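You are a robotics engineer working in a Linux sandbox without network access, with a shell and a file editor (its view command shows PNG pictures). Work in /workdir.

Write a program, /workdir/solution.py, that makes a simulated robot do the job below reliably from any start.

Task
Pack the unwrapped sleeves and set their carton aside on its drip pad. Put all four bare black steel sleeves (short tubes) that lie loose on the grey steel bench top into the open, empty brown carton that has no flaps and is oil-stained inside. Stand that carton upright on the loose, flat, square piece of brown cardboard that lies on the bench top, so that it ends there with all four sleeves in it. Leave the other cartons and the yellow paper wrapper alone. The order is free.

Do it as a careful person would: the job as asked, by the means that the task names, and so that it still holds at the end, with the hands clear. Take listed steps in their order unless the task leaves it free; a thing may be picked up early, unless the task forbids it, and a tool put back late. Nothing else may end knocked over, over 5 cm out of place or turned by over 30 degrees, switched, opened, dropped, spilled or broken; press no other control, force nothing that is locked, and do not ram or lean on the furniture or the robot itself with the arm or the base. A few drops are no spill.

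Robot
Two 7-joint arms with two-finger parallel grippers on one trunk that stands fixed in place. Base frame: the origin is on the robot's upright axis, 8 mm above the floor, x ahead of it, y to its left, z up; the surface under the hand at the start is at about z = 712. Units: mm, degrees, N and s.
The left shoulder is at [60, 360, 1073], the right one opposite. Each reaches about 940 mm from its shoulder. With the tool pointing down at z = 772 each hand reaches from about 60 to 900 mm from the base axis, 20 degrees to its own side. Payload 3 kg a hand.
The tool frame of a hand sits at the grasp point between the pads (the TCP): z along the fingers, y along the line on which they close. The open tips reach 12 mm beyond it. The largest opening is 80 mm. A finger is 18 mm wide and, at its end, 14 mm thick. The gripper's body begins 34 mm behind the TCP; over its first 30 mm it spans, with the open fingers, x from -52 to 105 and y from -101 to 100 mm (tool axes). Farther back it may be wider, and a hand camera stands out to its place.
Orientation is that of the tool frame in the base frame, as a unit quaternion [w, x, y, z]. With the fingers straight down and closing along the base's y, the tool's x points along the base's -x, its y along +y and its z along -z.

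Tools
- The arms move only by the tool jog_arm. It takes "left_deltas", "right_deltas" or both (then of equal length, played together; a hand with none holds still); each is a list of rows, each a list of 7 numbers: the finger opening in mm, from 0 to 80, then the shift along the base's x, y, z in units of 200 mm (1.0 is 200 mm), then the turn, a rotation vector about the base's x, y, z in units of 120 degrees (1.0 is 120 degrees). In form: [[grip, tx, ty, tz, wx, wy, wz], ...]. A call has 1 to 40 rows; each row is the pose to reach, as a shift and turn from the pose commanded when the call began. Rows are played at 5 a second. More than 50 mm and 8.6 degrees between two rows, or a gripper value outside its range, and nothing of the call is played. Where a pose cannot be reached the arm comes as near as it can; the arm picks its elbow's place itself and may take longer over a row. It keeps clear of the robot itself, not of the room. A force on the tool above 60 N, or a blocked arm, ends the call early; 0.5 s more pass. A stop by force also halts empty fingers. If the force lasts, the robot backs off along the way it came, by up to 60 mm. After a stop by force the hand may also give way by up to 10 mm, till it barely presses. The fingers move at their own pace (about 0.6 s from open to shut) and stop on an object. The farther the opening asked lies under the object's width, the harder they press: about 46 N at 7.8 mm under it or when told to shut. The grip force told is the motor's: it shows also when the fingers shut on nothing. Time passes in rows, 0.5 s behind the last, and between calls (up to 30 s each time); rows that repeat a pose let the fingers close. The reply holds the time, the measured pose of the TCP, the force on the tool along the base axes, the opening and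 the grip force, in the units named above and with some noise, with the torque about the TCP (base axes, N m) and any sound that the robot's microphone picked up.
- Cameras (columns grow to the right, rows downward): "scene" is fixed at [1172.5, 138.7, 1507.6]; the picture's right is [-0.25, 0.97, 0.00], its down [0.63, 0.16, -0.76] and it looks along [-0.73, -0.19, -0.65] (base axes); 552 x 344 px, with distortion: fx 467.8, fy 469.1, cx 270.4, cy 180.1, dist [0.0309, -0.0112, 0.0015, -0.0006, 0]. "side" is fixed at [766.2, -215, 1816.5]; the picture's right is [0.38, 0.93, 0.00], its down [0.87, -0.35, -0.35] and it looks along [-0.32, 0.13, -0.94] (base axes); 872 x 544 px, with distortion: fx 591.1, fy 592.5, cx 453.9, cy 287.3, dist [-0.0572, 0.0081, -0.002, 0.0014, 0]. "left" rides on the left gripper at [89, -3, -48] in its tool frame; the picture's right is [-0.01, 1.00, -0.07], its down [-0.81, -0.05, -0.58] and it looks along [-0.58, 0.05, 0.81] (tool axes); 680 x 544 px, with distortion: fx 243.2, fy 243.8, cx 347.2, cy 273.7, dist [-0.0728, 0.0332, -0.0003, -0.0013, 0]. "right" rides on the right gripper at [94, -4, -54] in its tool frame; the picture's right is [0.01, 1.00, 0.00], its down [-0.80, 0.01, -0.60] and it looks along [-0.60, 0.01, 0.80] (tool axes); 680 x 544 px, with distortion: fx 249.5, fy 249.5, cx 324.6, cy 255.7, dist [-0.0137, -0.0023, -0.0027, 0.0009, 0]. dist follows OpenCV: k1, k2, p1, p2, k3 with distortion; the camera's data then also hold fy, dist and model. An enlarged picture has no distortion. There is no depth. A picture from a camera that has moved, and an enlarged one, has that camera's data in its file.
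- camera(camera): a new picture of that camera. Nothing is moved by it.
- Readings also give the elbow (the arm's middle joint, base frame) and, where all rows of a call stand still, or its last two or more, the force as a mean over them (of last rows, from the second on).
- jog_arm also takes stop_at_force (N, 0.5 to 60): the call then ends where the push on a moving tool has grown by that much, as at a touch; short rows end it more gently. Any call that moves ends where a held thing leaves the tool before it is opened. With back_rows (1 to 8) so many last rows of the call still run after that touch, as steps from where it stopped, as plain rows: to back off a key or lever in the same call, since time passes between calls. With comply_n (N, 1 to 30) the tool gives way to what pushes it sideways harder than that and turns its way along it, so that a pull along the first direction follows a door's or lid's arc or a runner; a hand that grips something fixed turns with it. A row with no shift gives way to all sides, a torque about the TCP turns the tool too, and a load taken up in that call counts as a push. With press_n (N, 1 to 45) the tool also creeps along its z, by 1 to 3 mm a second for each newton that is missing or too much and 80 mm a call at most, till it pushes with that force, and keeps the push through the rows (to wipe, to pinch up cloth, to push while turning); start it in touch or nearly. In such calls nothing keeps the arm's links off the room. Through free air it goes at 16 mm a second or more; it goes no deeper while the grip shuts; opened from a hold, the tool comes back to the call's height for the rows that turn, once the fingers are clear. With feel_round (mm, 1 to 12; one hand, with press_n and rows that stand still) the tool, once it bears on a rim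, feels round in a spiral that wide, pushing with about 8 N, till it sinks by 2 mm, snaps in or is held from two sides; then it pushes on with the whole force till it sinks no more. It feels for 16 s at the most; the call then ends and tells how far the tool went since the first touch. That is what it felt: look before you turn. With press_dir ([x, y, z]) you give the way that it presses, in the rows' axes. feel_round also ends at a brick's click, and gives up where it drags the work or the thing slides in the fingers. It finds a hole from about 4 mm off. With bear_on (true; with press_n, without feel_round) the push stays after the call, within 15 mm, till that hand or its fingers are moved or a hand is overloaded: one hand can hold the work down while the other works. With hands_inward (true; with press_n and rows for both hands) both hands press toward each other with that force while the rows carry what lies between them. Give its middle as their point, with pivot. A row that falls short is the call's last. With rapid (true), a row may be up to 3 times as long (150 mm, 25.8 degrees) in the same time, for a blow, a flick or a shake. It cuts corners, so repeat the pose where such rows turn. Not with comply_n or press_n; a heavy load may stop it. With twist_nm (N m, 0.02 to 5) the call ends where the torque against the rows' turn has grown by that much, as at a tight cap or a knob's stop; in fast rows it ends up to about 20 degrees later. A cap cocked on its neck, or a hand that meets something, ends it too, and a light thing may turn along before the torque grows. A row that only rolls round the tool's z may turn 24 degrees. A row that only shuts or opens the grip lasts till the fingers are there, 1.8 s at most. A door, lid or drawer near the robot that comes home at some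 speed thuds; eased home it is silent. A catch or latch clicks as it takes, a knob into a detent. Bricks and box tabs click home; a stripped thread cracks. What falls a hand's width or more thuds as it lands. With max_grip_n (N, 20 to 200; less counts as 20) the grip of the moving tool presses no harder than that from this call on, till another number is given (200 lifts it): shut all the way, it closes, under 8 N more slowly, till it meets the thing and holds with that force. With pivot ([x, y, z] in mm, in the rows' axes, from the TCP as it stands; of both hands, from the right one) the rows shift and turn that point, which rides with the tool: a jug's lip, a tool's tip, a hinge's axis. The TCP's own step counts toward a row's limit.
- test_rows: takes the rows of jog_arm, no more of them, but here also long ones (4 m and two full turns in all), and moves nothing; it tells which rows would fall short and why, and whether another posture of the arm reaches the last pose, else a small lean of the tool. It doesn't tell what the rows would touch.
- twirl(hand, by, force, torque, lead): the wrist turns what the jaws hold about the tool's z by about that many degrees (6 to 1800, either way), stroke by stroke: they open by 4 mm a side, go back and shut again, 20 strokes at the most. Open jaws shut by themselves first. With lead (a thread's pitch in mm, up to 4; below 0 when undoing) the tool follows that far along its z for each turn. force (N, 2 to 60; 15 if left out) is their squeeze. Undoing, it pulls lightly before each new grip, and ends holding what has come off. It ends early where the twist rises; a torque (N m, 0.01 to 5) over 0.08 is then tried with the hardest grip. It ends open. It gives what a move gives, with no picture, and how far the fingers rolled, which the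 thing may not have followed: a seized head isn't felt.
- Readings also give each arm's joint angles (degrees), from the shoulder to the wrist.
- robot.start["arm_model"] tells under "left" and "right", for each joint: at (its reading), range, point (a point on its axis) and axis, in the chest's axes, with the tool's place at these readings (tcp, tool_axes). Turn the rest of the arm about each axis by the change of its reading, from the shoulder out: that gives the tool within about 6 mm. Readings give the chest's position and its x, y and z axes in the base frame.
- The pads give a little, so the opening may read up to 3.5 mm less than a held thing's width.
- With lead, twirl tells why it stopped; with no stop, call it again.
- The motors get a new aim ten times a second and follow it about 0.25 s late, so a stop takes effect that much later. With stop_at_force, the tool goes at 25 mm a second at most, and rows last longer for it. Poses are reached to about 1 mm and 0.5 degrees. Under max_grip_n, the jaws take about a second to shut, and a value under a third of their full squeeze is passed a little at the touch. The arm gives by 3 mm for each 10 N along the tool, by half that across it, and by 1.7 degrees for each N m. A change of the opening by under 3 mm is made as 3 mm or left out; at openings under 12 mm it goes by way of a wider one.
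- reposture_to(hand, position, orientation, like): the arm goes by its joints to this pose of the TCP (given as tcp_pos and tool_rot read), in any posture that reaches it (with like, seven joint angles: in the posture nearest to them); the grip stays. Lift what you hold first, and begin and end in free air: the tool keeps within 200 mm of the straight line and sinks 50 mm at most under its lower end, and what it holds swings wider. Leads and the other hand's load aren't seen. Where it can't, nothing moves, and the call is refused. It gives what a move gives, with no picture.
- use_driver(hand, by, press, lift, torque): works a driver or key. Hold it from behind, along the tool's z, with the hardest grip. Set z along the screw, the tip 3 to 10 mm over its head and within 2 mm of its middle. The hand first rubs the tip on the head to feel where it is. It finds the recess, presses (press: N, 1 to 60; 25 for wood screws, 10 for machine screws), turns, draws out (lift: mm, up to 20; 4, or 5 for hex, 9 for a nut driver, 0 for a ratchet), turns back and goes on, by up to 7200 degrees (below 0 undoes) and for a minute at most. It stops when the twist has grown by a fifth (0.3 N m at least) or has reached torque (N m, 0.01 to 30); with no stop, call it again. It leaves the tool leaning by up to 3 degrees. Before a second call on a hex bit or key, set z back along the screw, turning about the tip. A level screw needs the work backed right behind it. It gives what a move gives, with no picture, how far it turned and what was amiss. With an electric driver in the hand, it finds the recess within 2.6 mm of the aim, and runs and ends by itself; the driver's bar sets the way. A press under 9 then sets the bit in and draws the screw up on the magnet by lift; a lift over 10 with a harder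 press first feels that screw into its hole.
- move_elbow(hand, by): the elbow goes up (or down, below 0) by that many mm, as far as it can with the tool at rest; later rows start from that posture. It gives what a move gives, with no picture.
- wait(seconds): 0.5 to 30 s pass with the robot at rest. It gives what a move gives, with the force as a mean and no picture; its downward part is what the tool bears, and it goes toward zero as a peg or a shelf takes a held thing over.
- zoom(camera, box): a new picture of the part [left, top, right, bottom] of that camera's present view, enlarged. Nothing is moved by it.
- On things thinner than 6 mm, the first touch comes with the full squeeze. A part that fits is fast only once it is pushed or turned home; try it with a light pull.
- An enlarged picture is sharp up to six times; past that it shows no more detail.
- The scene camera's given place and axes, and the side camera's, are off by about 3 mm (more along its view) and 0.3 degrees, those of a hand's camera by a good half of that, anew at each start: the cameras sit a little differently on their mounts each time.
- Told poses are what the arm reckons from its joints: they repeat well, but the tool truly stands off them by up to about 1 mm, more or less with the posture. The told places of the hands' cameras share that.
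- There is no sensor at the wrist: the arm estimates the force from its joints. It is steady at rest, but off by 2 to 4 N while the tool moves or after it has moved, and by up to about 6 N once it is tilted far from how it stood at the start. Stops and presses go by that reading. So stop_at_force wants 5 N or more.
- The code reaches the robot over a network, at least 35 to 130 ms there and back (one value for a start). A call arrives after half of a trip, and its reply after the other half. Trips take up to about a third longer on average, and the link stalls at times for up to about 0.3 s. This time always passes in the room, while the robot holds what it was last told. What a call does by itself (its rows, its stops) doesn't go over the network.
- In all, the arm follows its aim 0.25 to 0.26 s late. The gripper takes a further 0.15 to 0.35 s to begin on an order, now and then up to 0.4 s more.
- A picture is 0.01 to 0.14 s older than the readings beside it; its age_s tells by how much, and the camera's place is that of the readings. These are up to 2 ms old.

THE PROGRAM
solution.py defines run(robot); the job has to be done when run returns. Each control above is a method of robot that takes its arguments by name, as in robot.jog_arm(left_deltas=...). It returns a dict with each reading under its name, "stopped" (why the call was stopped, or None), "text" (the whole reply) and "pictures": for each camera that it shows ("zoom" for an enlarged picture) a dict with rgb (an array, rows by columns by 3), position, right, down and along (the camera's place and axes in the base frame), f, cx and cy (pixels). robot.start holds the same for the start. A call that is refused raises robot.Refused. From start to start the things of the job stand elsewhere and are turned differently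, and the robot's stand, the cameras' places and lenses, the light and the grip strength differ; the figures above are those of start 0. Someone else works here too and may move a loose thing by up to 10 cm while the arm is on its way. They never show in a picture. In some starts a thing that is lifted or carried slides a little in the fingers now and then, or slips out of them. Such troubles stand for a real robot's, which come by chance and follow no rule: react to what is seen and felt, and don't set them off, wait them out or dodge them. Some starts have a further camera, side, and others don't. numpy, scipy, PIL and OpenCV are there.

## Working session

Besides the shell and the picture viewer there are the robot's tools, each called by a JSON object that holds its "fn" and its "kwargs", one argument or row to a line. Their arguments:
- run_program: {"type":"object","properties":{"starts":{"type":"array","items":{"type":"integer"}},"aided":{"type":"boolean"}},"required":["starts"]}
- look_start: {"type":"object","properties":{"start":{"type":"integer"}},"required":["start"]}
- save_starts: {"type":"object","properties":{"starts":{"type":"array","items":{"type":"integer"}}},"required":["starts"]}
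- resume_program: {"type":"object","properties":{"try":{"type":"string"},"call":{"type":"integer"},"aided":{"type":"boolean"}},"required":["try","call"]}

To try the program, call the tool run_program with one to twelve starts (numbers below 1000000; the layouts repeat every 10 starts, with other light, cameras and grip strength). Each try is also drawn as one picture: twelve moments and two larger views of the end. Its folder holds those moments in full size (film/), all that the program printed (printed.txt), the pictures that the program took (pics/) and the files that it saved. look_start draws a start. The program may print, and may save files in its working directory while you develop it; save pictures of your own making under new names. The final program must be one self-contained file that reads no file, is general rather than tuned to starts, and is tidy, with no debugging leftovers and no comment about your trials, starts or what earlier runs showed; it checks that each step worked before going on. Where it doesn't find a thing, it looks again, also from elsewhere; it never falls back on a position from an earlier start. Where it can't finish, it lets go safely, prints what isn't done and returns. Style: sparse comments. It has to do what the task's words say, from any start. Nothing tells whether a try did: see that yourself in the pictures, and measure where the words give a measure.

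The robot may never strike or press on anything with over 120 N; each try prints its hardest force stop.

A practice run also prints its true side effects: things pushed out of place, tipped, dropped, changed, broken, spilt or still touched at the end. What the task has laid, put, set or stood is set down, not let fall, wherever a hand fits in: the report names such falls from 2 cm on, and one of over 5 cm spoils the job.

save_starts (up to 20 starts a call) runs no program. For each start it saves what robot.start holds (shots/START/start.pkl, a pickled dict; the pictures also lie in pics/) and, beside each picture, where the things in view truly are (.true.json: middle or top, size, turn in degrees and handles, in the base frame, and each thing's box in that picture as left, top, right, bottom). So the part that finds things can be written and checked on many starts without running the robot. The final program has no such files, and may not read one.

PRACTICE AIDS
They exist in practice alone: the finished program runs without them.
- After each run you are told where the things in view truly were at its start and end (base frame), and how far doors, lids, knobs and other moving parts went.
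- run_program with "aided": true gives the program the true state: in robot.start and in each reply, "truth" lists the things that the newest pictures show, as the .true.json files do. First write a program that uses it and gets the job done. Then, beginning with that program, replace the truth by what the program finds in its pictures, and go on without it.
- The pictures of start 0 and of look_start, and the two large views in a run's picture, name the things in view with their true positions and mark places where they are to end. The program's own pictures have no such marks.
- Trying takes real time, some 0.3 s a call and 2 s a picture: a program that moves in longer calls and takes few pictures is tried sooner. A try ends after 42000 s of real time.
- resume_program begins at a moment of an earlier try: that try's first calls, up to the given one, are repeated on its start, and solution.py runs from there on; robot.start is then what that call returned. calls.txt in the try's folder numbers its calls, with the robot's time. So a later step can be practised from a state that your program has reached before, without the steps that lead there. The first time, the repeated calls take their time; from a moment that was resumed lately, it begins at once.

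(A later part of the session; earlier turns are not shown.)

```bash
cd /workdir && sed -n 1,520p solution.py
```

```text
"""Stand the empty carton on its drip pad and lay the four loose sleeves in it."""
import copy
import itertools
from dataclasses import dataclass, replace

import cv2
import numpy as np
from scipy import ndimage, optimize
from scipy.spatial import ConvexHull
from scipy.spatial.transform import Rotation

BENCH_ABOUT = 712.0
CARTON_SIZE = (198.0, 228.0, 115.0)
WALL, FLOOR = 4.0, 6.0
PAD_SIZE = (200.0, 225.0, 5.0)
SLEEVE_SIZE = (80.0, 24.0, 24.0)
BORE = 14.5
SLEEVES = 4
AREA = (210.0, 930.0, -720.0, 720.0)
TRAVEL = 205.0
TIP = 12.0
PINCH = 24.0
RAKE = 85.0
ELBOW_ROOM = 115.0
PLACE_ONLY = (0.01, 0.01, 0.01, 2.0)
# Rounds of camera stations over the reach of either hand: x, y to its side, height, yaw.
STATIONS = (((370, 300, 450, 0), (740, 60, 450, 170), (760, 400, 450, 170)),
            ((330, 60, 480, 0), (540, 560, 480, 90), (600, 220, 480, 130)))


class Trouble(Exception):
    pass


# ---------------------------------------------------------------- geometry

def wrap(angle, period=360.0):
    return (angle + period / 2) % period - period / 2


def heading(yaw):
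    a = np.radians(yaw)
    return np.stack([np.cos(a), np.sin(a)], axis=-1)


def turned(xy, yaw):
    xy = np.asarray(xy, float)
    return xy[..., :1] * heading(yaw) + xy[..., 1:2] * heading(yaw + 90)


def at(xy, z):
    xy = np.asarray(xy, float)
    return np.concatenate([xy[..., :2], np.broadcast_to(z, xy.shape[:-1])[..., None]], axis=-1)


def apart(a, b):
    return float(np.linalg.norm(np.asarray(a)[:2] - np.asarray(b)[:2]))


def grid(x0, x1, y0, y1, step):
    xs, ys = np.arange(x0, x1 + step / 2, step), np.arange(y0, y1 + step / 2, step)
    return np.stack(np.meshgrid(xs, ys, indexing="ij"), axis=-1)


def around(xy, radius):
    return xy[0] - radius, xy[0] + radius, xy[1] - radius, xy[1] + radius


def tool_axes(yaw, pitch=0.0, roll=0.0):
    """Fingers down at zero; the camera sits opposite to the yaw, and pitch raises it."""
    turn = Rotation.from_euler("ZXY", [yaw, roll, pitch], degrees=True)
    return turn.as_matrix() @ np.diag([-1.0, 1.0, -1.0])


@dataclass(eq=False)
class Thing:
    """An upright box: its middle, the direction of its first side, its size and its foot."""
    xy: np.ndarray
    yaw: float
    size: tuple
    foot: float
    tries: int = 0

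    @property
    def top(self):
        return self.foot + self.size[2]

    @property
    def half(self):
        return np.array(self.size[:2]) / 2

    @property
    def standing(self):
        return self.size[2] > self.size[0]

    def world(self, local):
        return self.xy + turned(local, self.yaw)

    def local(self, xy):
        return turned(np.asarray(xy)[..., :2] - self.xy, -self.yaw)

    def outside(self, xy):
        d = np.abs(self.local(xy)) - self.half
        return np.linalg.norm(np.maximum(d, 0), axis=-1) + np.minimum(d.max(axis=-1), 0)

    def outline(self, grow=0.0):
        return self.world(np.array([(1, 1), (-1, 1), (-1, -1), (1, -1)]) * (self.half + grow))

    def corners(self, grow=0.0):
        return np.vstack([at(self.outline(grow), z) for z in (self.foot, self.top)])


# ---------------------------------------------------------------- pictures

class View:
    """A picture, with the given convex bodies masked out."""

    def __init__(self, picture, hidden):
        self.eye = np.array(picture["position"], float)
        self.axes = np.array([picture[k] for k in ("right", "down", "along")], float)
        self.focal = picture["f"], picture.get("fy", picture["f"])
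        self.centre = picture["cx"] - 0.5, picture["cy"] - 0.5
        self.dist = picture.get("dist", np.zeros(5))
        self.rgb = np.asarray(picture["rgb"], np.float32)
        self.clear = np.ones(self.rgb.shape[:2], np.float32)
        for corners in hidden:
            self.clear[self.cover(corners)] = 0

        soft = cv2.GaussianBlur(self.rgb, (0, 0), 1.0) + 4
        self.grey = np.log(self.rgb.mean(axis=2) + 10)
        tint = np.log(soft[..., 0] / soft[..., 2])
        ground = at(grid(280, 900, -700, 700, 8), BENCH_ABOUT)
        tints, greys = self.sample(tint, ground), self.sample(self.grey, ground)
        if np.isfinite(tints).sum() < 100:
            tints, greys = tint, self.grey
        bench = tints < np.nanpercentile(tints, 12) + 0.2
        neutral = np.median(tints[bench])
        self.grey -= np.median(greys[bench])
        self.tint = tint - neutral
        self.redness = self.rgb[..., 0] + 4 - np.exp(neutral) * (self.rgb[..., 2] + 4)
        self.brown = ndimage.binary_opening(self.tint > 0.25, np.ones((5, 5)))

    def project(self, points):
        x, y, z = np.moveaxis((points - self.eye) @ self.axes.T, -1, 0)
        z = np.maximum(z, 0.01 * np.hypot(x, y) + 1e-6)
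        x, y = x / z, y / z
        r2 = x * x + y * y
        k1, k2, p1, p2, k3 = self.dist
        s = np.minimum(r2, 5.0)
        scale = 1 + s * (k1 + s * (k2 + s * k3))
        fade = s / np.maximum(r2, 1e-9)
        u = x * scale + fade * (2 * p1 * x * y + p2 * (r2 + 2 * x * x))
        v = y * scale + fade * (p1 * (r2 + 2 * y * y) + 2 * p2 * x * y)
        return np.stack([u, v], axis=-1) * self.focal + self.centre

    def sample(self, image, points):
        """The image's values where the points appear; nan where they are out of sight."""
        return self.read(image, self.project(points))

    def read(self, image, pixels):
        shape = pixels.shape[:-1]
        pixels = pixels.astype(np.float32).reshape(shape[0], -1, 2)
        values = cv2.remap(image.astype(np.float32), pixels, None, cv2.INTER_LINEAR)
        values[cv2.remap(self.clear, pixels, None, cv2.INTER_LINEAR) < 0.99] = np.nan
        return values.reshape(shape + image.shape[2:])

    def cover(self, corners):
        """The pixels that the convex body with these corners covers."""
        t = np.linspace(0, 1, 9)[:, None, None, None]
        points = (corners[:, None] * t + corners[None] * (1 - t)).reshape(-1, 3)
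        points = points[(points - self.eye) @ self.axes[2] > 5]
        mask = np.zeros(self.clear.shape, np.uint8)
        if len(points):
            pixels = np.clip(self.project(points), -8000, 8000).round().astype(np.int32)
            cv2.fillConvexPoly(mask, cv2.convexHull(pixels), 1)
        return mask > 0

    def without(self, corners):
        view = copy.copy(self)
        view.clear = self.clear * ~self.cover(corners)
        return view


def match_rectangle(value, step, size, inner, outer, yaws):
    """Mean value in a band within a rectangle's outline less that in a band round it.

    Returns the best score and its yaw for each cell; unseen cells count for nothing.
    """
    radius = step * np.ceil((np.hypot(*size[:2]) / 2 + outer[1]) / step)
    cells = grid(*around((0, 0), radius), step)
    signed = np.nan_to_num(value - 0.5).astype(np.float32)
    weight = np.isfinite(value).astype(np.float32)
    scores = []
    for yaw in yaws:
        d = Thing(np.zeros(2), yaw, size, 0).outside(cells)
        means = []
        for low, high in (inner, outer):
            band = np.clip(np.minimum(d - low, high - d) / step + 0.5, 0, 1).astype(np.float32)
            total, seen = (cv2.filter2D(a, -1, band / band.sum(), borderType=cv2.BORDER_CONSTANT)
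                           for a in (signed, weight))
            means.append(total / (0.7 * seen + 0.3))
        scores.append(means[0] - means[1])
    return np.max(scores, axis=0), np.asarray(yaws)[np.argmax(scores, axis=0)]


def peaks(score, yaw, cells, least, spacing):
    score = score.copy()
    while score.max() > least:
        best = np.unravel_index(np.argmax(score), score.shape)
        yield score[best], cells[best], float(yaw[best])
        score[Thing(cells[best], yaw[best], spacing, 0).outside(cells) < 0] = -1


def masked(view, image, things, grow=3.0):
    image = image.astype(np.float32)
    for thing in things:
        image[view.cover(thing.corners(grow))] = np.nan
    return image


def brown_slice(views, cells, z, hiding=()):
    """1 where every view that sees the cell shows cardboard there, nan where none sees it."""
    return np.fmin.reduce([v.sample(masked(v, v.brown, hiding), at(cells, z)) for v in views])


def silhouette(box, eye):
    """Points on the edges that outline the box from eye, in units of its half sides."""
    eye = np.append(box.local(eye) / box.half, 2 * (eye[2] - box.foot) / box.size[2] - 1)
    points, directions = [], []
    for axis in range(3 if box.size[2] > 30 else 2):
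        a, b = [k for k in range(3) if k != axis]
        for sa, sb in itertools.product((1, -1), repeat=2):
            if (sa * eye[a] > 1) != (sb * eye[b] > 1):
                for t in np.linspace(-0.9, 0.9, int(box.size[axis] / 8)):
                    point = np.zeros(3)
                    point[[axis, a, b]] = t, sa, sb
                    points.append(point)
                    directions.append(np.eye(3)[axis])
    return np.array(points), np.array(directions)


def box_points(box, unit):
    return at(box.world(unit[:, :2] * box.half), box.foot + (unit[:, 2] + 1) / 2 * box.size[2])


def brown_edges(view, box, span):
    """Where cardboard meets the bench within span of the box's outline."""
    unit, directions = silhouette(box, view.eye)
    points = box_points(box, unit)
    along = box_points(box, unit + 0.01 * directions)
    out = np.cross(along - points, points - view.eye)
    out *= np.sign(np.sum(out * (points - box.corners().mean(axis=0)), axis=1))[:, None]
    out /= np.linalg.norm(out, axis=1)[:, None]
    pixels = view.project(points)
    normal = (view.project(along) - pixels)[:, ::-1] * (1, -1)
    normal /= np.linalg.norm(normal, axis=1)[:, None] + 1e-9
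    per_mm = np.sum((view.project(points + out) - pixels) * normal, axis=1)
    normal *= np.sign(per_mm)[:, None]
    per_mm = np.abs(per_mm)
    steps = np.arange(-40, 40.1, 0.5)
    lines = pixels[:, None] + normal[:, None] * steps[:, None]
    tints, rednesses = view.read(view.tint, lines), view.read(view.redness, lines)
    found, missing = [], 0
    for i, (tint, redness) in enumerate(zip(tints, rednesses)):
        near = np.abs(steps) < span * per_mm[i] + 1.5
        edges = np.flatnonzero(near[8:-8] & (tint[8:-8] > 0.25) & (tint[9:-7] <= 0.25)
                               & (tint[:-16] > 0.3) & (tint[16:] < 0.2)) + 8
        if len(edges) == 0:
            missing += bool(np.all(tint[near] < 0.25))
            continue
        k = edges[np.argmin(np.abs(steps[edges]))]
        ramp = redness[k - 8:k + 9]
        ramp = np.maximum.accumulate(ramp[::-1])
        shift = np.interp((ramp[0] + ramp[-3]) / 2, ramp, steps[k - 8:k + 9][::-1]) / per_mm[i]
        if np.isfinite(ramp).all():
            found.append([*unit[i], *out[i], points[i] @ out[i] + shift])
    return found, missing


def fit_box(views, box, doubt=(0.01, 0.01, 0.01, 0.01), spans=(14, 7, 4)):
    """Fits a cardboard box's outline; doubt is that of its three sides and its foot.

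    Returns None where the pictures don't bear the fit out.
    """
    def build(p):
        return Thing(p[:2].copy(), p[2], tuple(p[3:6]), p[6])

    def errors(p):
        return np.sum(box_points(build(p), edges[:, :3]) * edges[:, 3:6], axis=1) - edges[:, 6]

    def residuals(p):
        e = errors(p)
        return np.append(0.4 * e / (1 + (e / 1.5) ** 2) ** 0.35, (p - prior) / (30, 30, 15, *doubt))

    p = prior = np.array([*box.xy, box.yaw, *box.size, box.foot], float)
    for span in spans:
        seen = [brown_edges(view, build(p), span) for view in views]
        edges = np.array([edge for found, _ in seen for edge in found])
        if len(edges) < 15:
            return None
        p = optimize.least_squares(residuals, p).x
    good = edges[np.abs(errors(p)) < 4]
    both_ways = min(np.sum(np.abs(good[:, k]) < 1) for k in (0, 1)) >= 5
    return build(p) if both_ways and len(good) > 6 * sum(missing for _, missing in seen) else None


def find_box(views, size, foot, doubt, area=AREA, hiding=(), least=0.55):
    cells = grid(*area, 5)
    value = brown_slice(views, cells, foot + 0.9 * size[2], hiding)
    score, yaw = match_rectangle(value, 5, size, (-50, -3), (5, 25), np.arange(0, 180, 3))
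    for _, xy, angle in itertools.islice(peaks(score, yaw, cells, least, (120, 120)), 3):
        fits = [fit_box(views, Thing(xy, angle + turn, size, foot), doubt, (22, 12, 6, 4))
                for turn in (0, 90)]
        misfit = [np.abs(np.divide(f.size, size) - 1).max() if f else 1 for f in fits]
        if min(misfit) < 0.1:
            return fits[np.argmin(misfit)]
    return None


def match_pad(views, cells, seen, pad):
    """The pad's place from the part of it that shows beside the carton."""
    score, yaw = match_rectangle(seen, 4, pad.size, (-30, 0), (0, 30), np.arange(0, 180, 2))
    best = np.unravel_index(np.argmax(score), score.shape)
    guess = replace(pad, xy=cells[best], yaw=float(yaw[best]))
    return fit_box(views, guess) or guess


def disc(diameter):
    n = 2 * int(diameter / 2) + 1
    return cv2.getStructuringElement(cv2.MORPH_ELLIPSE, (n, n))


def contrast(values, width):
    """Each value less the median of its surroundings; nan stays nan."""
    unseen = np.isnan(values)
    if unseen.all():
        return values
    share = cv2.GaussianBlur((~unseen).astype(np.float32), (0, 0), width / 3)
    smooth = cv2.GaussianBlur(np.nan_to_num(values), (0, 0), width / 3) / (share + 1e-6)
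    levels = np.clip(128 + 64 * np.where(unseen, smooth, values), 0, 255).round().astype(np.uint8)
    return values - (cv2.medianBlur(levels, 2 * int(width / 2) + 1) / 64 - 2)


def steel_marks(view, points, step):
    """Near 1 where something dark with shiny streaks shows on the bench."""
    grey = view.sample(view.grey, points)
    other = ((view.sample(view.brown, points) > 0.5) | (grey > 0.7)).astype(np.uint8)
    other = cv2.dilate(cv2.morphologyEx(other, cv2.MORPH_OPEN, disc(20 / step)), disc(5 / step))
    grey[other > 0] = np.nan
    change = np.nan_to_num(contrast(grey, 70 / step))
    dark, shiny = (np.clip((sign * change - 0.1) / 0.25, 0, 1) for sign in (-1, 1))
    marks = np.maximum(dark, np.minimum(shiny, cv2.dilate(dark, disc(20 / step))))
    return np.where(np.isnan(grey), np.nan, cv2.morphologyEx(marks, cv2.MORPH_CLOSE, disc(12 / step)))


def streak_marks(view, points):
    """Near 1 where streaks run along the first axis of the millimetre grid of points."""
    along, across = np.abs(np.gradient(view.sample(cv2.GaussianBlur(view.grey, (0, 0), 0.7), points)))
    return np.clip((across - 2 * along - 0.01) / 0.03, 0, 1)


def merged(views, points, marker, *options):
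    """The views' marks at the points, weighted by how steeply each looks down on them."""
    total, weight = 0.0, 1e-9
    for view in views:
        marks = marker(view, points, *options)
        steep = (view.eye[2] - points[..., 2]) / np.linalg.norm(points - view.eye, axis=-1)
        share = np.isfinite(marks) * (steep > (0.54 if len(views) > 2 else 0.42)) * steep ** 4
        total, weight = total + share * np.nan_to_num(marks), weight + share
    return np.where(weight > 0.01, total / weight, np.nan)


def streakiness(views, sleeve):
    """How far streaks run along all parts of the sleeve and stop at both its ends."""
    local = grid(-64, 64, -12, 12, 1)
    marks = np.nan_to_num(merged(views, at(sleeve.world(local), sleeve.foot + 12), streak_marks), nan=0.25)
    x, y = np.moveaxis(local, -1, 0)
    parts = [(np.abs(x) < 34) & part for part in (x < -10, x > 10, y < 0, y > 0)]
    return min(marks[part].mean() for part in parts) - max(marks[x < -50].mean(), marks[x > 50].mean())


def bore_scores(view, middles, axes, margin):
    """How much darker it is inside than outside a bore's rim round each middle, in the axes' plane."""
    ring = heading(np.arange(0, 360, 15)) @ axes
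    image = cv2.GaussianBlur(view.grey, (0, 0), 0.8)
    rim, bore = (cv2.remap(image, view.project(middles[:, None] + radius * ring).astype(np.float32),
                           None, cv2.INTER_LINEAR) for radius in (BORE / 2 + margin, BORE / 2 - margin))
    return np.tanh(rim - bore).mean(axis=1)


def apparent_size(sleeve, eye):
    along, across = np.minimum(np.abs(sleeve.local(eye)) / (eye[2] - sleeve.foot), 1.2)
    return SLEEVE_SIZE[0] + 0.8 * along * SLEEVE_SIZE[1], np.hypot(1, across) * SLEEVE_SIZE[1]


def find_lying(views, bench, area=AREA, step=2.5, least=0.36, size=(83, 25)):
    """Sleeves that lie on the bench, each with its score."""
    cells = grid(*area, step)
    marks = merged(views, at(cells, bench + SLEEVE_SIZE[2] / 2), steel_marks, step)
    score, yaw = match_rectangle(marks, step, size, (-9, 0), (0, 12), np.arange(0, 180, 2 * step))
    for match, xy, angle in peaks(score, yaw, cells, 0.28, (130, 40)):
        sleeve = Thing(xy, angle, SLEEVE_SIZE, bench)
        match = (match + streakiness(views, sleeve)) / 2
        if match > least:
            yield match, sleeve


def find_standing(views, bench, area=AREA, step=2.5):
    """Sleeves that stand on end, each with its score; this takes views from several sides."""
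    cells = grid(*area, step)
    marks = np.minimum(*(merged(views, at(cells, bench + h * SLEEVE_SIZE[0]), steel_marks, step)
                         for h in (0.15, 0.85)))
    score, yaw = match_rectangle(marks, step, (22, 22), (-12, -2), (5, 15), [0.0])
    for _, xy, _ in peaks(score, yaw, cells, 0.45, (60, 60)):
        tops = at(grid(*around(xy, 9), 1).reshape(-1, 2), bench + SLEEVE_SIZE[0])
        nearest = sorted(views, key=lambda view: apart(view.eye, xy))[:2]
        bore = np.mean([bore_scores(view, tops, np.eye(3)[:2], 2.5).max() for view in nearest])
        if bore > 0.55:
            yield bore, Thing(xy, 0.0, SLEEVE_SIZE[::-1], bench)


def find_packed(view, carton):
    """Sleeves in the carton: from above, each shows a colourless stripe along its top, or its bore."""
    cells, floor = grid(*around(carton.xy, 160), 1.0), carton.foot + FLOOR
    points = at(cells, floor + 0.8 * SLEEVE_SIZE[2])
    opening = view.cover(at(carton.outline(-WALL - 2), carton.top))
    hidden = ~(view.sample(opening, points) > 0.5) | (carton.outside(cells) > 5)
    if hidden.all():
        return []
    tint = np.where(hidden, np.nan, view.sample(view.tint, points))
    marks = np.nan_to_num(np.clip((0.85 - tint / np.nanmedian(tint)) / 0.45, 0, 1))
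    found = []
    tops = at(cells[carton.outside(cells) < -12][::2], floor + SLEEVE_SIZE[0])
    bores = bore_scores(view, tops, np.eye(3)[:2], 2.5)
    if bores.max() > 0.7:
        found.append(Thing(tops[np.argmax(bores), :2], 0.0, SLEEVE_SIZE[::-1], floor))
        marks[view.sample(view.cover(found[0].corners(-2)), points) > 0.5] = 0
    while len(found) < SLEEVES:
        score, yaw = match_rectangle(marks, 1.0, (79, 14), (-8, 0), (0, 7), np.arange(0, 180, 2))
        best = np.unravel_index(np.argmax(score), score.shape)
        if score[best] < 0.4:
            break
        found.append(Thing(cells[best], float(yaw[best]), SLEEVE_SIZE, floor))
        marks[found[-1].outside(cells) < 0] = 0
    return found


def find_held(view, pose):
    """How far the held sleeve's middle lies beyond the fingers, judged by its black bore."""
    ends = np.stack(np.meshgrid(np.arange(0, 75.0), np.arange(-2, 2.1, 0.5), np.arange(-10, 12, 0.5)),
                    axis=-1).reshape(-1, 3)
    score = bore_scores(view, pose.place(ends), pose.axes.T[1:], 0.7)
    return SLEEVE_SIZE[0] / 2 - ends[np.argmax(score), 0] if score.max() > 0.55 else None


class Space:
    """What stands on the bench: room that looks solid in some picture and empty in none."""
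    STEP = 6.0

    def __init__(self, bench):
        self.bench = bench
        self.cells = grid(AREA[0] + 60, AREA[1] + 60, AREA[2] - 60, AREA[3] + 60, self.STEP)
        self.points = np.stack([at(self.cells, bench + h) for h in range(6, 170, 12)], axis=2)
        self.solid = np.zeros(self.points.shape[:3], bool)
        self.empty = np.zeros_like(self.solid)
        self.distance = None

    def carve(self, view, carton, pad):
        solid = cv2.morphologyEx((view.brown | (view.grey > 0.7)).astype(np.uint8),
                                 cv2.MORPH_OPEN, disc(9)) | view.brown
        solid[view.cover(pad.corners(8))] = 0
        seen = view.sample(masked(view, solid, [carton], 6), self.points)
        self.solid |= seen > 0.5
        self.empty |= seen < 0.5
        before = np.linalg.norm(self.cells - view.eye[:2], axis=-1) < apart(carton.xy, view.eye) - 60
        self.empty |= ((view.sample(view.cover(carton.corners(6)), self.points) > 0.5)
                       & (before[..., None] | (self.points[..., 2] > carton.top)))
        self.empty[(carton.outside(self.cells) < 12) | (pad.outside(self.cells) < 8)] = True
        self.distance = None

    def heights(self):
        full = self.solid & ~self.empty
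        full &= full[..., :9].any(axis=2, keepdims=True)
        heights = 12 * np.logical_or.accumulate(full[..., ::-1], axis=2).sum(axis=2)
        return ndimage.grey_closing(ndimage.grey_opening(heights, 3), 3)

    def clearance(self, points):
        """How far the points are from whatever stands on the bench, the job's own things aside."""
        if self.distance is None:
            free = np.arange(0, 330, self.STEP) >= self.heights()[..., None]
            outside, inside = (ndimage.distance_transform_edt(mask) for mask in (free, ~free))
            self.distance = self.STEP * np.where(free, outside - 0.5, 0.5 - inside)
        index = (points - (*self.cells[0, 0], self.bench + self.STEP / 2)) / self.STEP
        return ndimage.map_coordinates(self.distance, np.moveaxis(index, -1, 0), order=1,
                                       mode="nearest")


# ---------------------------------------------------------------- arms

def block(x, y, z, spacing=14):
    axes = [np.linspace(a, b, 2 + int(abs(b - a) / spacing)) for a, b in (x, y, z)]
    points = np.stack(np.meshgrid(*axes, indexing="ij"), axis=-1)
    shell = np.ones(points.shape[:3], bool)
    shell[1:-1, 1:-1, 1:-1] = False
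    return points[shell]


BODY = np.vstack([block((-19, 19), (-101, 101), (-100, -34)),
                  block((-52, -25), (-16, 16), (-88, -45)),
                  block((75, 108), (-14, 14), (-80, -45)),
                  block((-42, 42), (-42, 88), (-150, -102), 25),
                  block((-55, 55), (-55, 55), (-260, -165), 30)])
BODY_OUTLINE = np.array([(x, s * y) for s in (1, -1) for x, y in
                         ((52, 15), (19, 97), (10, 101.5), (-10, 101.5), (-19, 97), (-108, 13))])


def fingers(gap):
    return np.vstack([block((-9, 9), (s * gap / 2, s * (gap / 2 + thick)), z, 10)
                      for s in (1, -1) for thick, z in ((14, (-10, TIP)), (25, (-34, -20)))])
```

```bash
cd /workdir && sed -n 520,960p solution.py
```

```text
@dataclass(eq=False)
class Pose:
    pos: np.ndarray
    yaw: float
    pitch: float = 0.0
    roll: float = 0.0

    @property
    def angles(self):
        return np.array([self.yaw, self.pitch, self.roll], float)

    @property
    def axes(self):
        return tool_axes(*self.angles)

    def level(self, z):
        return replace(self, pos=at(self.pos, z))

    def raised(self, dz):
        return self.level(self.pos[2] + dz)

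    def advanced(self, distance):
        return replace(self, pos=self.pos + at(distance * heading(self.yaw), 0))

    def place(self, points):
        return points @ self.axes.T + self.pos

    def towards(self, other, share):
        return Pose(self.pos + share * (other.pos - self.pos),
                    *(self.angles + share * (other.angles - self.angles)))


class Arm:
    def __init__(self, robot, name, readings):
        self.robot, self.name, self.readings = robot, name, readings
        self.shoulder = np.add(readings["arm_model"][name]["point"][0], readings["chest position"])
        self.side = np.sign(self.shoulder[1])
        self.grip, self.emptied = 80.0, False
        self.pose = self.measured()

    @property
    def gap(self):
        return self.readings[self.name + "_finger_gap"]

    @property
    def holds_sleeve(self):
        return self.grip == 0 and not self.emptied and 0.7 < self.gap / SLEEVE_SIZE[1] < 1.3

    @property
    def holds_wall(self):
        return self.grip == 0 and not self.emptied and 1.5 < self.gap < 9

    def measured(self):
        pos = np.array(self.readings[self.name + "_tcp_pos"], float)
        w, x, y, z = self.readings[self.name + "_tool_rot"]
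        turn = Rotation.from_quat([x, y, z, w]) * Rotation.from_matrix(tool_axes(0)).inv()
        yaw, roll, pitch = turn.as_euler("ZXY", degrees=True)
        return self.unwound(Pose(pos, yaw, pitch, roll))

    def middle_yaw(self, pos):
        dx, dy = pos[:2] - self.shoulder[:2]
        return np.degrees(np.arctan2(dy, dx)) - 45 * self.side

    def unwound(self, pose, limit=180):
        """The same pose, its yaw counted within the wrist's range."""
        middle = self.middle_yaw(pose.pos)
        return replace(pose, yaw=middle + np.clip(wrap(pose.yaw - middle), -limit, limit))

    def stretch(self, pose):
        z = pose.axes[:, 2]
        line = self.shoulder - (pose.pos - 207 * z)
        return np.hypot(line @ z, np.linalg.norm(np.cross(line, z)) - 88)

    def reaches(self, pose):
        return 235 < self.stretch(pose) < 695 and abs(pose.yaw - self.middle_yaw(pose.pos)) < 159

    def row(self, pose):
        turn = Rotation.from_matrix(pose.axes @ self.pose.axes.T).as_rotvec(degrees=True)
        return [float(v) for v in (self.grip, *(pose.pos - self.pose.pos) / 200, *turn / 120)]

    def path(self, poses, step, turn):
        path = [self.pose]
        for pose in poses:
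            last = path[-1]
            n = 1 + int(max(np.linalg.norm(pose.pos - last.pos) / step,
                            np.abs(pose.angles - last.angles).sum() / turn))
            path += [last.towards(pose, (i + 1) / n) for i in range(n)]
        return path[1:]

    def can_follow(self, *poses):
        rows = [self.row(pose) for pose in self.path(poses, 150, 35)]
        try:
            reply = self.robot.test_rows(**{self.name + "_deltas": rows})
        except self.robot.Refused:
            return False
        return self.name + " hand would fall short" not in reply

    def play(self, path, **options):
        reply = self.robot.jog_arm(**{self.name + "_deltas": [self.row(p) for p in path]}, **options)
        self.readings.update(reply)
        self.emptied |= "left the tool" in (reply["stopped"] or "")
        now = self.measured()
        miss = max(np.linalg.norm(now.pos - path[-1].pos), 2 * np.abs(now.angles - path[-1].angles).max())
        self.pose = now if reply["stopped"] or miss > 4 else path[-1]
        return not reply["stopped"] and miss < 10

    def move(self, *poses, speed=200.0, feel=None):
        """Goes through the poses; False if it was stopped, as at a touch of feel newtons."""
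        path = self.path(poses, speed / 5, 7.5)
        options = {"stop_at_force": feel} if feel else {}
        return all(self.play(path[i:i + 40], **options) for i in range(0, len(path), 40))

    def touch_down(self, z):
        """Lowers the hand till it meets something at about z; returns by how much it stays above."""
        if self.pose.pos[2] > z + 8:
            self.move(self.pose.level(z + 7), feel=8)
        if self.pose.pos[2] < z + 12:
            self.move(self.pose.level(z - 14), speed=10, feel=6)
        return self.pose.pos[2] - z

    def set_grip(self, opening, force=200):
        self.grip = opening
        self.play([self.pose] * 3, max_grip_n=force)
        self.emptied = False

    def travel(self, goal, height, speed=200.0):
        """Up to the height, across and down."""
        legs = [pose.level(height) for pose in (self.pose, goal) if pose.pos[2] < height - 1]
        return self.move(*legs, goal, speed=speed)

    def viewpoint(self, eye, yaw, pitch=0.0):
        """A pose within reach that brings the camera about to eye."""
        pose = Pose(eye - tool_axes(yaw, pitch) @ (88, 0, -52), yaw, pitch)
        outward = at(pose.pos - self.shoulder, 0) / apart(pose.pos, self.shoulder)
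        for _ in range(40):
            stretch = self.stretch(self.unwound(pose, 155))
            pose.pos = pose.pos + 10 * outward * (int(stretch < 280) - int(stretch > 680))
        return self.unwound(pose, 155)

    def look(self, camera=None):
        """A picture from this hand's camera, or from a fixed one, with the hand masked out."""
        parts = [((-60, 110), (-110, 110), (-330, -25)) if camera else ((0, 24), (-105, 105), (-50, -30))]
        for s in (1, -1):
            inner = s * (self.gap / 2 - 3)
            parts += [((-12, 12), (inner, inner + s * 20), (-14, 15)),
                      ((-14, 14), (inner, inner + s * 33), (-40, -9))]
        picture = self.robot.camera(camera=camera or self.name)["pictures"][camera or self.name]
        return View(picture, [self.pose.place(np.array(list(itertools.product(*p)))) for p in parts])


# ---------------------------------------------------------------- planning

@dataclass(eq=False)
class Grasp:
    arm: Arm
    pose: Pose
    offset: float
    opening: float
    clearance: float = 0.0
    merit: float = 0.0
    suits: bool = False
    tip_over: float = 0.0


@dataclass(eq=False)
class Slot:
    entry: Pose
    pose: Pose
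    offset: float


def sleeve_at(pose, offset, floor):
    return Thing(pose.pos[:2] + offset * heading(pose.yaw), pose.yaw, SLEEVE_SIZE, floor)


def distance_to(thing, points):
    side, above = thing.outside(points), points[..., 2] - thing.top
    return np.where((side > 0) & (above > 0), np.hypot(side, above), np.maximum(side, above))


def rectangle_gaps(a, b):
    """The gap between each rectangle of a and each of b; a set is (middles, yaws, half sides)."""
    def along_axes(a, b):
        offset = np.abs(turned(b[0][None] - a[0][:, None], -a[1][:, None]))
        turn = np.abs(heading(b[1][None] - a[1][:, None]))
        extent = np.stack([turn @ b[2], turn[..., ::-1] @ b[2]], axis=-1)
        return (offset - extent - a[2]).max(axis=-1)

    return np.maximum(along_axes(a, b), along_axes(b, a).T)


def carton_slots(arm, carton, offsets):
    """Where the hand fits into the carton: it enters midway and then shifts towards the walls."""
    slots = []
    for angle, offset in itertools.product(range(0, 360, 5), offsets):
        held = Thing(np.array([offset, 0.0]), 0.0, SLEEVE_SIZE, 0.0)
        outline = turned(np.vstack([BODY_OUTLINE, held.outline(1)]), angle)
        room = carton.half - WALL - 2
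        low, high = -room - outline.min(axis=0), room - outline.max(axis=0)
        poses = [arm.unwound(Pose(at(carton.world(xy), carton.top), carton.yaw + angle))
                 for xy in [(low + high) / 2, *itertools.product(*zip(low, high))]]
        if (high - low).min() > 9 and arm.reaches(poses[0].level(carton.foot)):
            slots += [Slot(poses[0], pose, offset) for pose in poses[1:]]
    return slots


def choose_slot(arm, carton, packed, held=None):
    """The next sleeve's place, chosen so that it and those still to come keep the widest gaps."""
    later = carton_slots(arm, carton, (25, 18, 12, -25))
    slots = later + (carton_slots(arm, carton, [held]) if held is not None else [])
    first = range(len(later), len(slots)) if held is not None else range(len(slots))
    if not first:
        return None
    yaws, tcps = np.array([s.pose.yaw for s in slots]), np.array([s.pose.pos[:2] for s in slots])
    lying = [sleeve_at(slot.pose, slot.offset, 0.0) for slot in slots] + packed
    half = np.array(SLEEVE_SIZE[:2]) / 2
    lying = np.array([s.xy for s in lying]), np.array([s.yaw for s in lying]), half
    gaps = np.minimum(rectangle_gaps(lying, (lying[0][:len(slots)], yaws, half)),
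                      rectangle_gaps(lying, (tcps, yaws, np.array([10.0, 30.0]))))
    room = gaps[len(slots):].min(axis=0, initial=15.0)

    def leaves_room(i, count, gap):
        if room[i] < gap or count == 0:
            return room[i] >= gap
        free = np.flatnonzero((room >= gap) & (gaps[i] >= gap))
        follows = (gaps[np.ix_(free, free)] >= gap).astype(np.float32)
        return (len(free), follows.any(), ((follows @ follows) * follows).any())[count - 1]

    order = sorted(first, key=lambda i: (slots[i].offset < 0, abs(yaws[i] - arm.pose.yaw)))
    best, gap = slots[max(first, key=lambda i: room[i])], -12.0
    for i in order:
        handicap = 2.0 * (held is None and slots[i].offset < 0)
        while leaves_room(i, max(SLEEVES - len(packed) - 1, 0), gap + handicap):
            best, gap = slots[i], gap + 1
    return best


def pinch_pose(carton, wall, hand_turn):
    xy = carton.world(heading(wall) * (carton.half - WALL / 2))
    return Pose(at(xy, carton.top - PINCH), carton.yaw + wall + hand_turn)


def carton_way(carton, stops):
    way = [stops[0]]
    for a, b in zip(stops, stops[1:]):
        steps = int(np.ceil((apart(a, b) + 3 * abs(a[2] - b[2])) / 22))
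        way += list(np.linspace(a, b, steps + 1)[1:])
    return [replace(carton, xy=stop[:2], yaw=carton.yaw + stop[2]) for stop in way]


def carton_routes(carton, goal, space):
    """For both ways round, the carton's path to the goal that keeps farthest from other things."""
    rim = block(*[(-h, h) for h in carton.half], (0, 0), 20)[:, :2]
    rim = np.unique(rim[(np.abs(rim) > carton.half - 1).any(axis=1)], axis=0)
    backs = [np.zeros(2)] + [r * heading(a) for r in (40, 80) for a in range(0, 360, 30)]
    for turn in (wrap(goal.yaw - carton.yaw), wrap(goal.yaw + 180 - carton.yaw)):
        options = []
        for back, (begin, end) in itertools.product(backs, ((0, 1), (0.6, 1), (0, 0.5), (1, 1))):
            start = carton.xy + back
            stops = np.array([(*carton.xy, 0), (*start, 0), (*start + begin * (goal.xy - start), 0),
                              (*start + end * (goal.xy - start), turn), (*goal.xy, turn)])
            cost = 0.0
            for a, b in zip(stops, stops[1:]):
                way = np.linspace(a, b, 10)
                points = way[:, None, :2] + turned(rim[None], carton.yaw + way[:, 2:])
                free = np.minimum(space.clearance(at(points, carton.foot + 40)), points[..., 0] - AREA[0])
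                crowding = np.mean(np.maximum(30 - free.min(axis=1), 0) ** 2)
                cost += (apart(a, b) + 2.6 * abs(a[2] - b[2])) * (1 + crowding / 40)
            options.append((cost, stops))
        yield min(options, key=lambda option: option[0])


# ---------------------------------------------------------------- the job

class Job:
    def __init__(self, robot):
        readings = dict(robot.start)
        self.arms = [Arm(robot, name, readings) for name in ("left", "right")]
        self.bench = BENCH_ABOUT
        self.carton = self.pad = self.space = self.packer = self.middle = self.grasp = None
        self.loose, self.packed, self.dismissed, self.on_bench = [], [], [], []
        self.inspected = self.bench_felt = self.false_alarm = False

    @property
    def travel_height(self):
        return self.bench + TRAVEL

    @property
    def wanted(self):
        """The likeliest of the loose sleeves, as many as are still to be packed."""
        return self.loose[:SLEEVES - len(self.packed)]

    def park(self, arm):
        rest = Pose(np.array([380.0, 470.0 * arm.side, self.bench + 380]), 0.0)
        if np.linalg.norm(arm.pose.pos - rest.pos) > 30:
            arm.travel(rest, self.travel_height)

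    def go(self, arm, pose, speed=200.0):
        for other in self.arms:
            if other is not arm:
                self.park(other)
        return arm.travel(pose, self.travel_height, speed)

    def look_from(self, arm, xy, height, yaw, pitch=0.0):
        if arm.grip > 0:
            arm.grip = 80.0
        self.go(arm, arm.viewpoint(at(xy, self.bench + height), yaw, pitch))
        return self.past_held(arm.look()) if arm.holds_sleeve else arm.look()

    def past_held(self, view):
        corners = np.array(list(itertools.product((1, -1), repeat=3))) * (np.divide(SLEEVE_SIZE, 2) + 5)
        return view.without(self.grasp.arm.pose.place(corners - (self.grasp.offset, 0, 0)))

    def nearest_arm(self, xy):
        return min(self.arms, key=lambda arm: abs(apart(xy, arm.shoulder) - 480))

    def carve(self, views):
        for view in views:
            self.space.carve(view, self.carton, self.pad)

    def open_place(self, arms, keep_off):
        """The most open place on the bench that the arms reach; keep_off pairs things with leeway."""
        cells = grid(*AREA, 15).reshape(-1, 2)
        beyond_known = (at(cells, 1.0) @ ConvexHull(self.on_bench).equations.T).max(axis=1)
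        room = [self.space.clearance(at(cells, self.bench + 50)), 70 - beyond_known]
        room += [850 - np.linalg.norm(cells - arm.shoulder[:2], axis=1) for arm in arms]
        room += [thing.outside(cells) + leeway for thing, leeway in keep_off]
        merit = np.minimum(np.min(room, axis=0), 165) - 0.1 * np.linalg.norm(cells - self.middle, axis=1)
        return cells[np.argmax(merit)]

    # ---- finding things

    def overview(self, stations):
        return [self.look_from(arm, (x, y * arm.side), height, -yaw * arm.side, 15)
                for arm in self.arms for x, y, height, yaw in stations]

    def survey(self):
        views = []
        for stations in STATIONS:
            newest = self.overview(stations)
            for some in (views + newest, newest) if views else (newest,):
                carton = find_box(some, CARTON_SIZE, BENCH_ABOUT, (3, 3, 2, 20))
                pad = carton and find_box(some, PAD_SIZE, carton.foot, (4, 4, 0.01, 4), hiding=[carton])
                if pad:
                    return self.adopt(some, carton, pad)
            views = newest
        raise Trouble("the carton and its pad were not both found")

    def adopt(self, views, carton, pad):
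        self.bench = (carton.foot + pad.foot) / 2
        self.carton, self.pad = replace(carton, foot=self.bench), replace(pad, foot=self.bench)
        self.packer = min(self.arms, key=lambda arm: apart(pad.xy, arm.shoulder))
        self.middle = carton.xy
        self.on_bench = [*carton.outline(), *pad.outline()]
        self.space = Space(self.bench)
        self.note_sleeves(views)

    def correct_bench(self, by):
        self.bench += by
        self.carton.foot += by
        self.pad.foot += by
        self.bench_felt = True

    def note_sleeves(self, views):
        def misses(sleeve):
            return sum(apart(sleeve.xy, s.xy) < 25 and s.size == sleeve.size for s in self.dismissed)

        self.carve(views)
        found = [*find_lying(views, self.bench), *find_standing(views, self.bench)]
        found.sort(key=lambda f: (misses(f[1]), -f[0]))
        self.loose = []
        for _, sleeve in found:
            twin = any(s.size != sleeve.size and apart(s.xy, sleeve.xy) < 60 for s in self.loose)
            if self.plausible(sleeve) and misses(sleeve) < 2 and not twin:
                self.loose.append(sleeve)

    def plausible(self, sleeve):
        x, y = sleeve.xy
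        return (AREA[0] + 60 < x < AREA[1] - 60 and AREA[2] + 80 < y < AREA[3] - 80
                and self.carton.outside(sleeve.xy) > 0
                and self.space.clearance(at([sleeve.xy], self.bench + 24))[0] > -25)

    def search(self):
        self.note_sleeves(self.overview(sum(STATIONS, ())))
        self.look_inside()
        if len(self.packed) < SLEEVES and not self.loose:
            raise Trouble("no further sleeve was found that could be taken")

    def refit_carton(self, views, guess):
        carton = (fit_box(views, guess, PLACE_ONLY)
                  or find_box(views, guess.size, guess.foot, PLACE_ONLY, around(guess.xy, 330)))
        if carton:
            self.carton = replace(guess, xy=carton.xy, yaw=guess.yaw + wrap(carton.yaw - guess.yaw, 180))
        return bool(carton)

    def find_carton(self):
        guess = self.carton
        view = self.look_from(self.packer, guess.xy - (60, 0), 480, 0, 20)
        if not (self.refit_carton([view], guess)
                or any(self.refit_carton(self.overview(s), guess) for s in STATIONS)):
            raise Trouble("the carton was lost from sight")

    def corner_views(self):
        arm, carton = self.packer, self.carton
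        corners = carton.outline(60)
        pair = min((corners[::2], corners[1::2]), key=lambda p: max(apart(c, arm.shoulder) for c in p))
        return [self.look_from(arm, xy, 350, np.degrees(np.arctan2(*(carton.xy - xy)[::-1])))
                for xy in pair]

    def inspect(self):
        """Looks at the carton from two opposite corners, to see how it stands to the pad."""
        views = self.corner_views()
        if not self.refit_carton(views, self.carton):
            self.find_carton()
            views = self.corner_views()
        self.track_pad(views)
        self.carton.foot = self.pad.top if self.pad.outside(self.carton.xy) < 0 else self.bench
        self.carve(views)
        self.inspected = True

    def track_pad(self, views):
        """Keeps the pad's place unless bench shows there, or cardboard shows beside it."""
        cells = grid(*around(self.pad.xy, 300), 4)
        seen = brown_slice(views, cells, self.pad.top, [self.carton])
        outside = self.pad.outside(cells)
        bare = np.sum((seen < 0.5) & (outside < -6))
        strays = np.sum((seen > 0.5) & (outside > 8) & (outside < 24))
        if bare + strays >= 25:
            self.pad = match_pad([v.without(self.carton.corners(3)) for v in views], cells, seen, self.pad)

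    def look_inside(self):
        arm = self.packer
        for _ in range(3):
            before, yaw, pitch = self.carton, arm.pose.yaw, 10 if arm.holds_sleeve else 20
            view = self.look_from(arm, before.xy - 40 * heading(yaw), 340, yaw, pitch)
            if not self.refit_carton([view], before):
                self.find_carton()
            elif apart(before.xy, self.carton.xy) < 20:
                self.packed = find_packed(view, self.carton)
```

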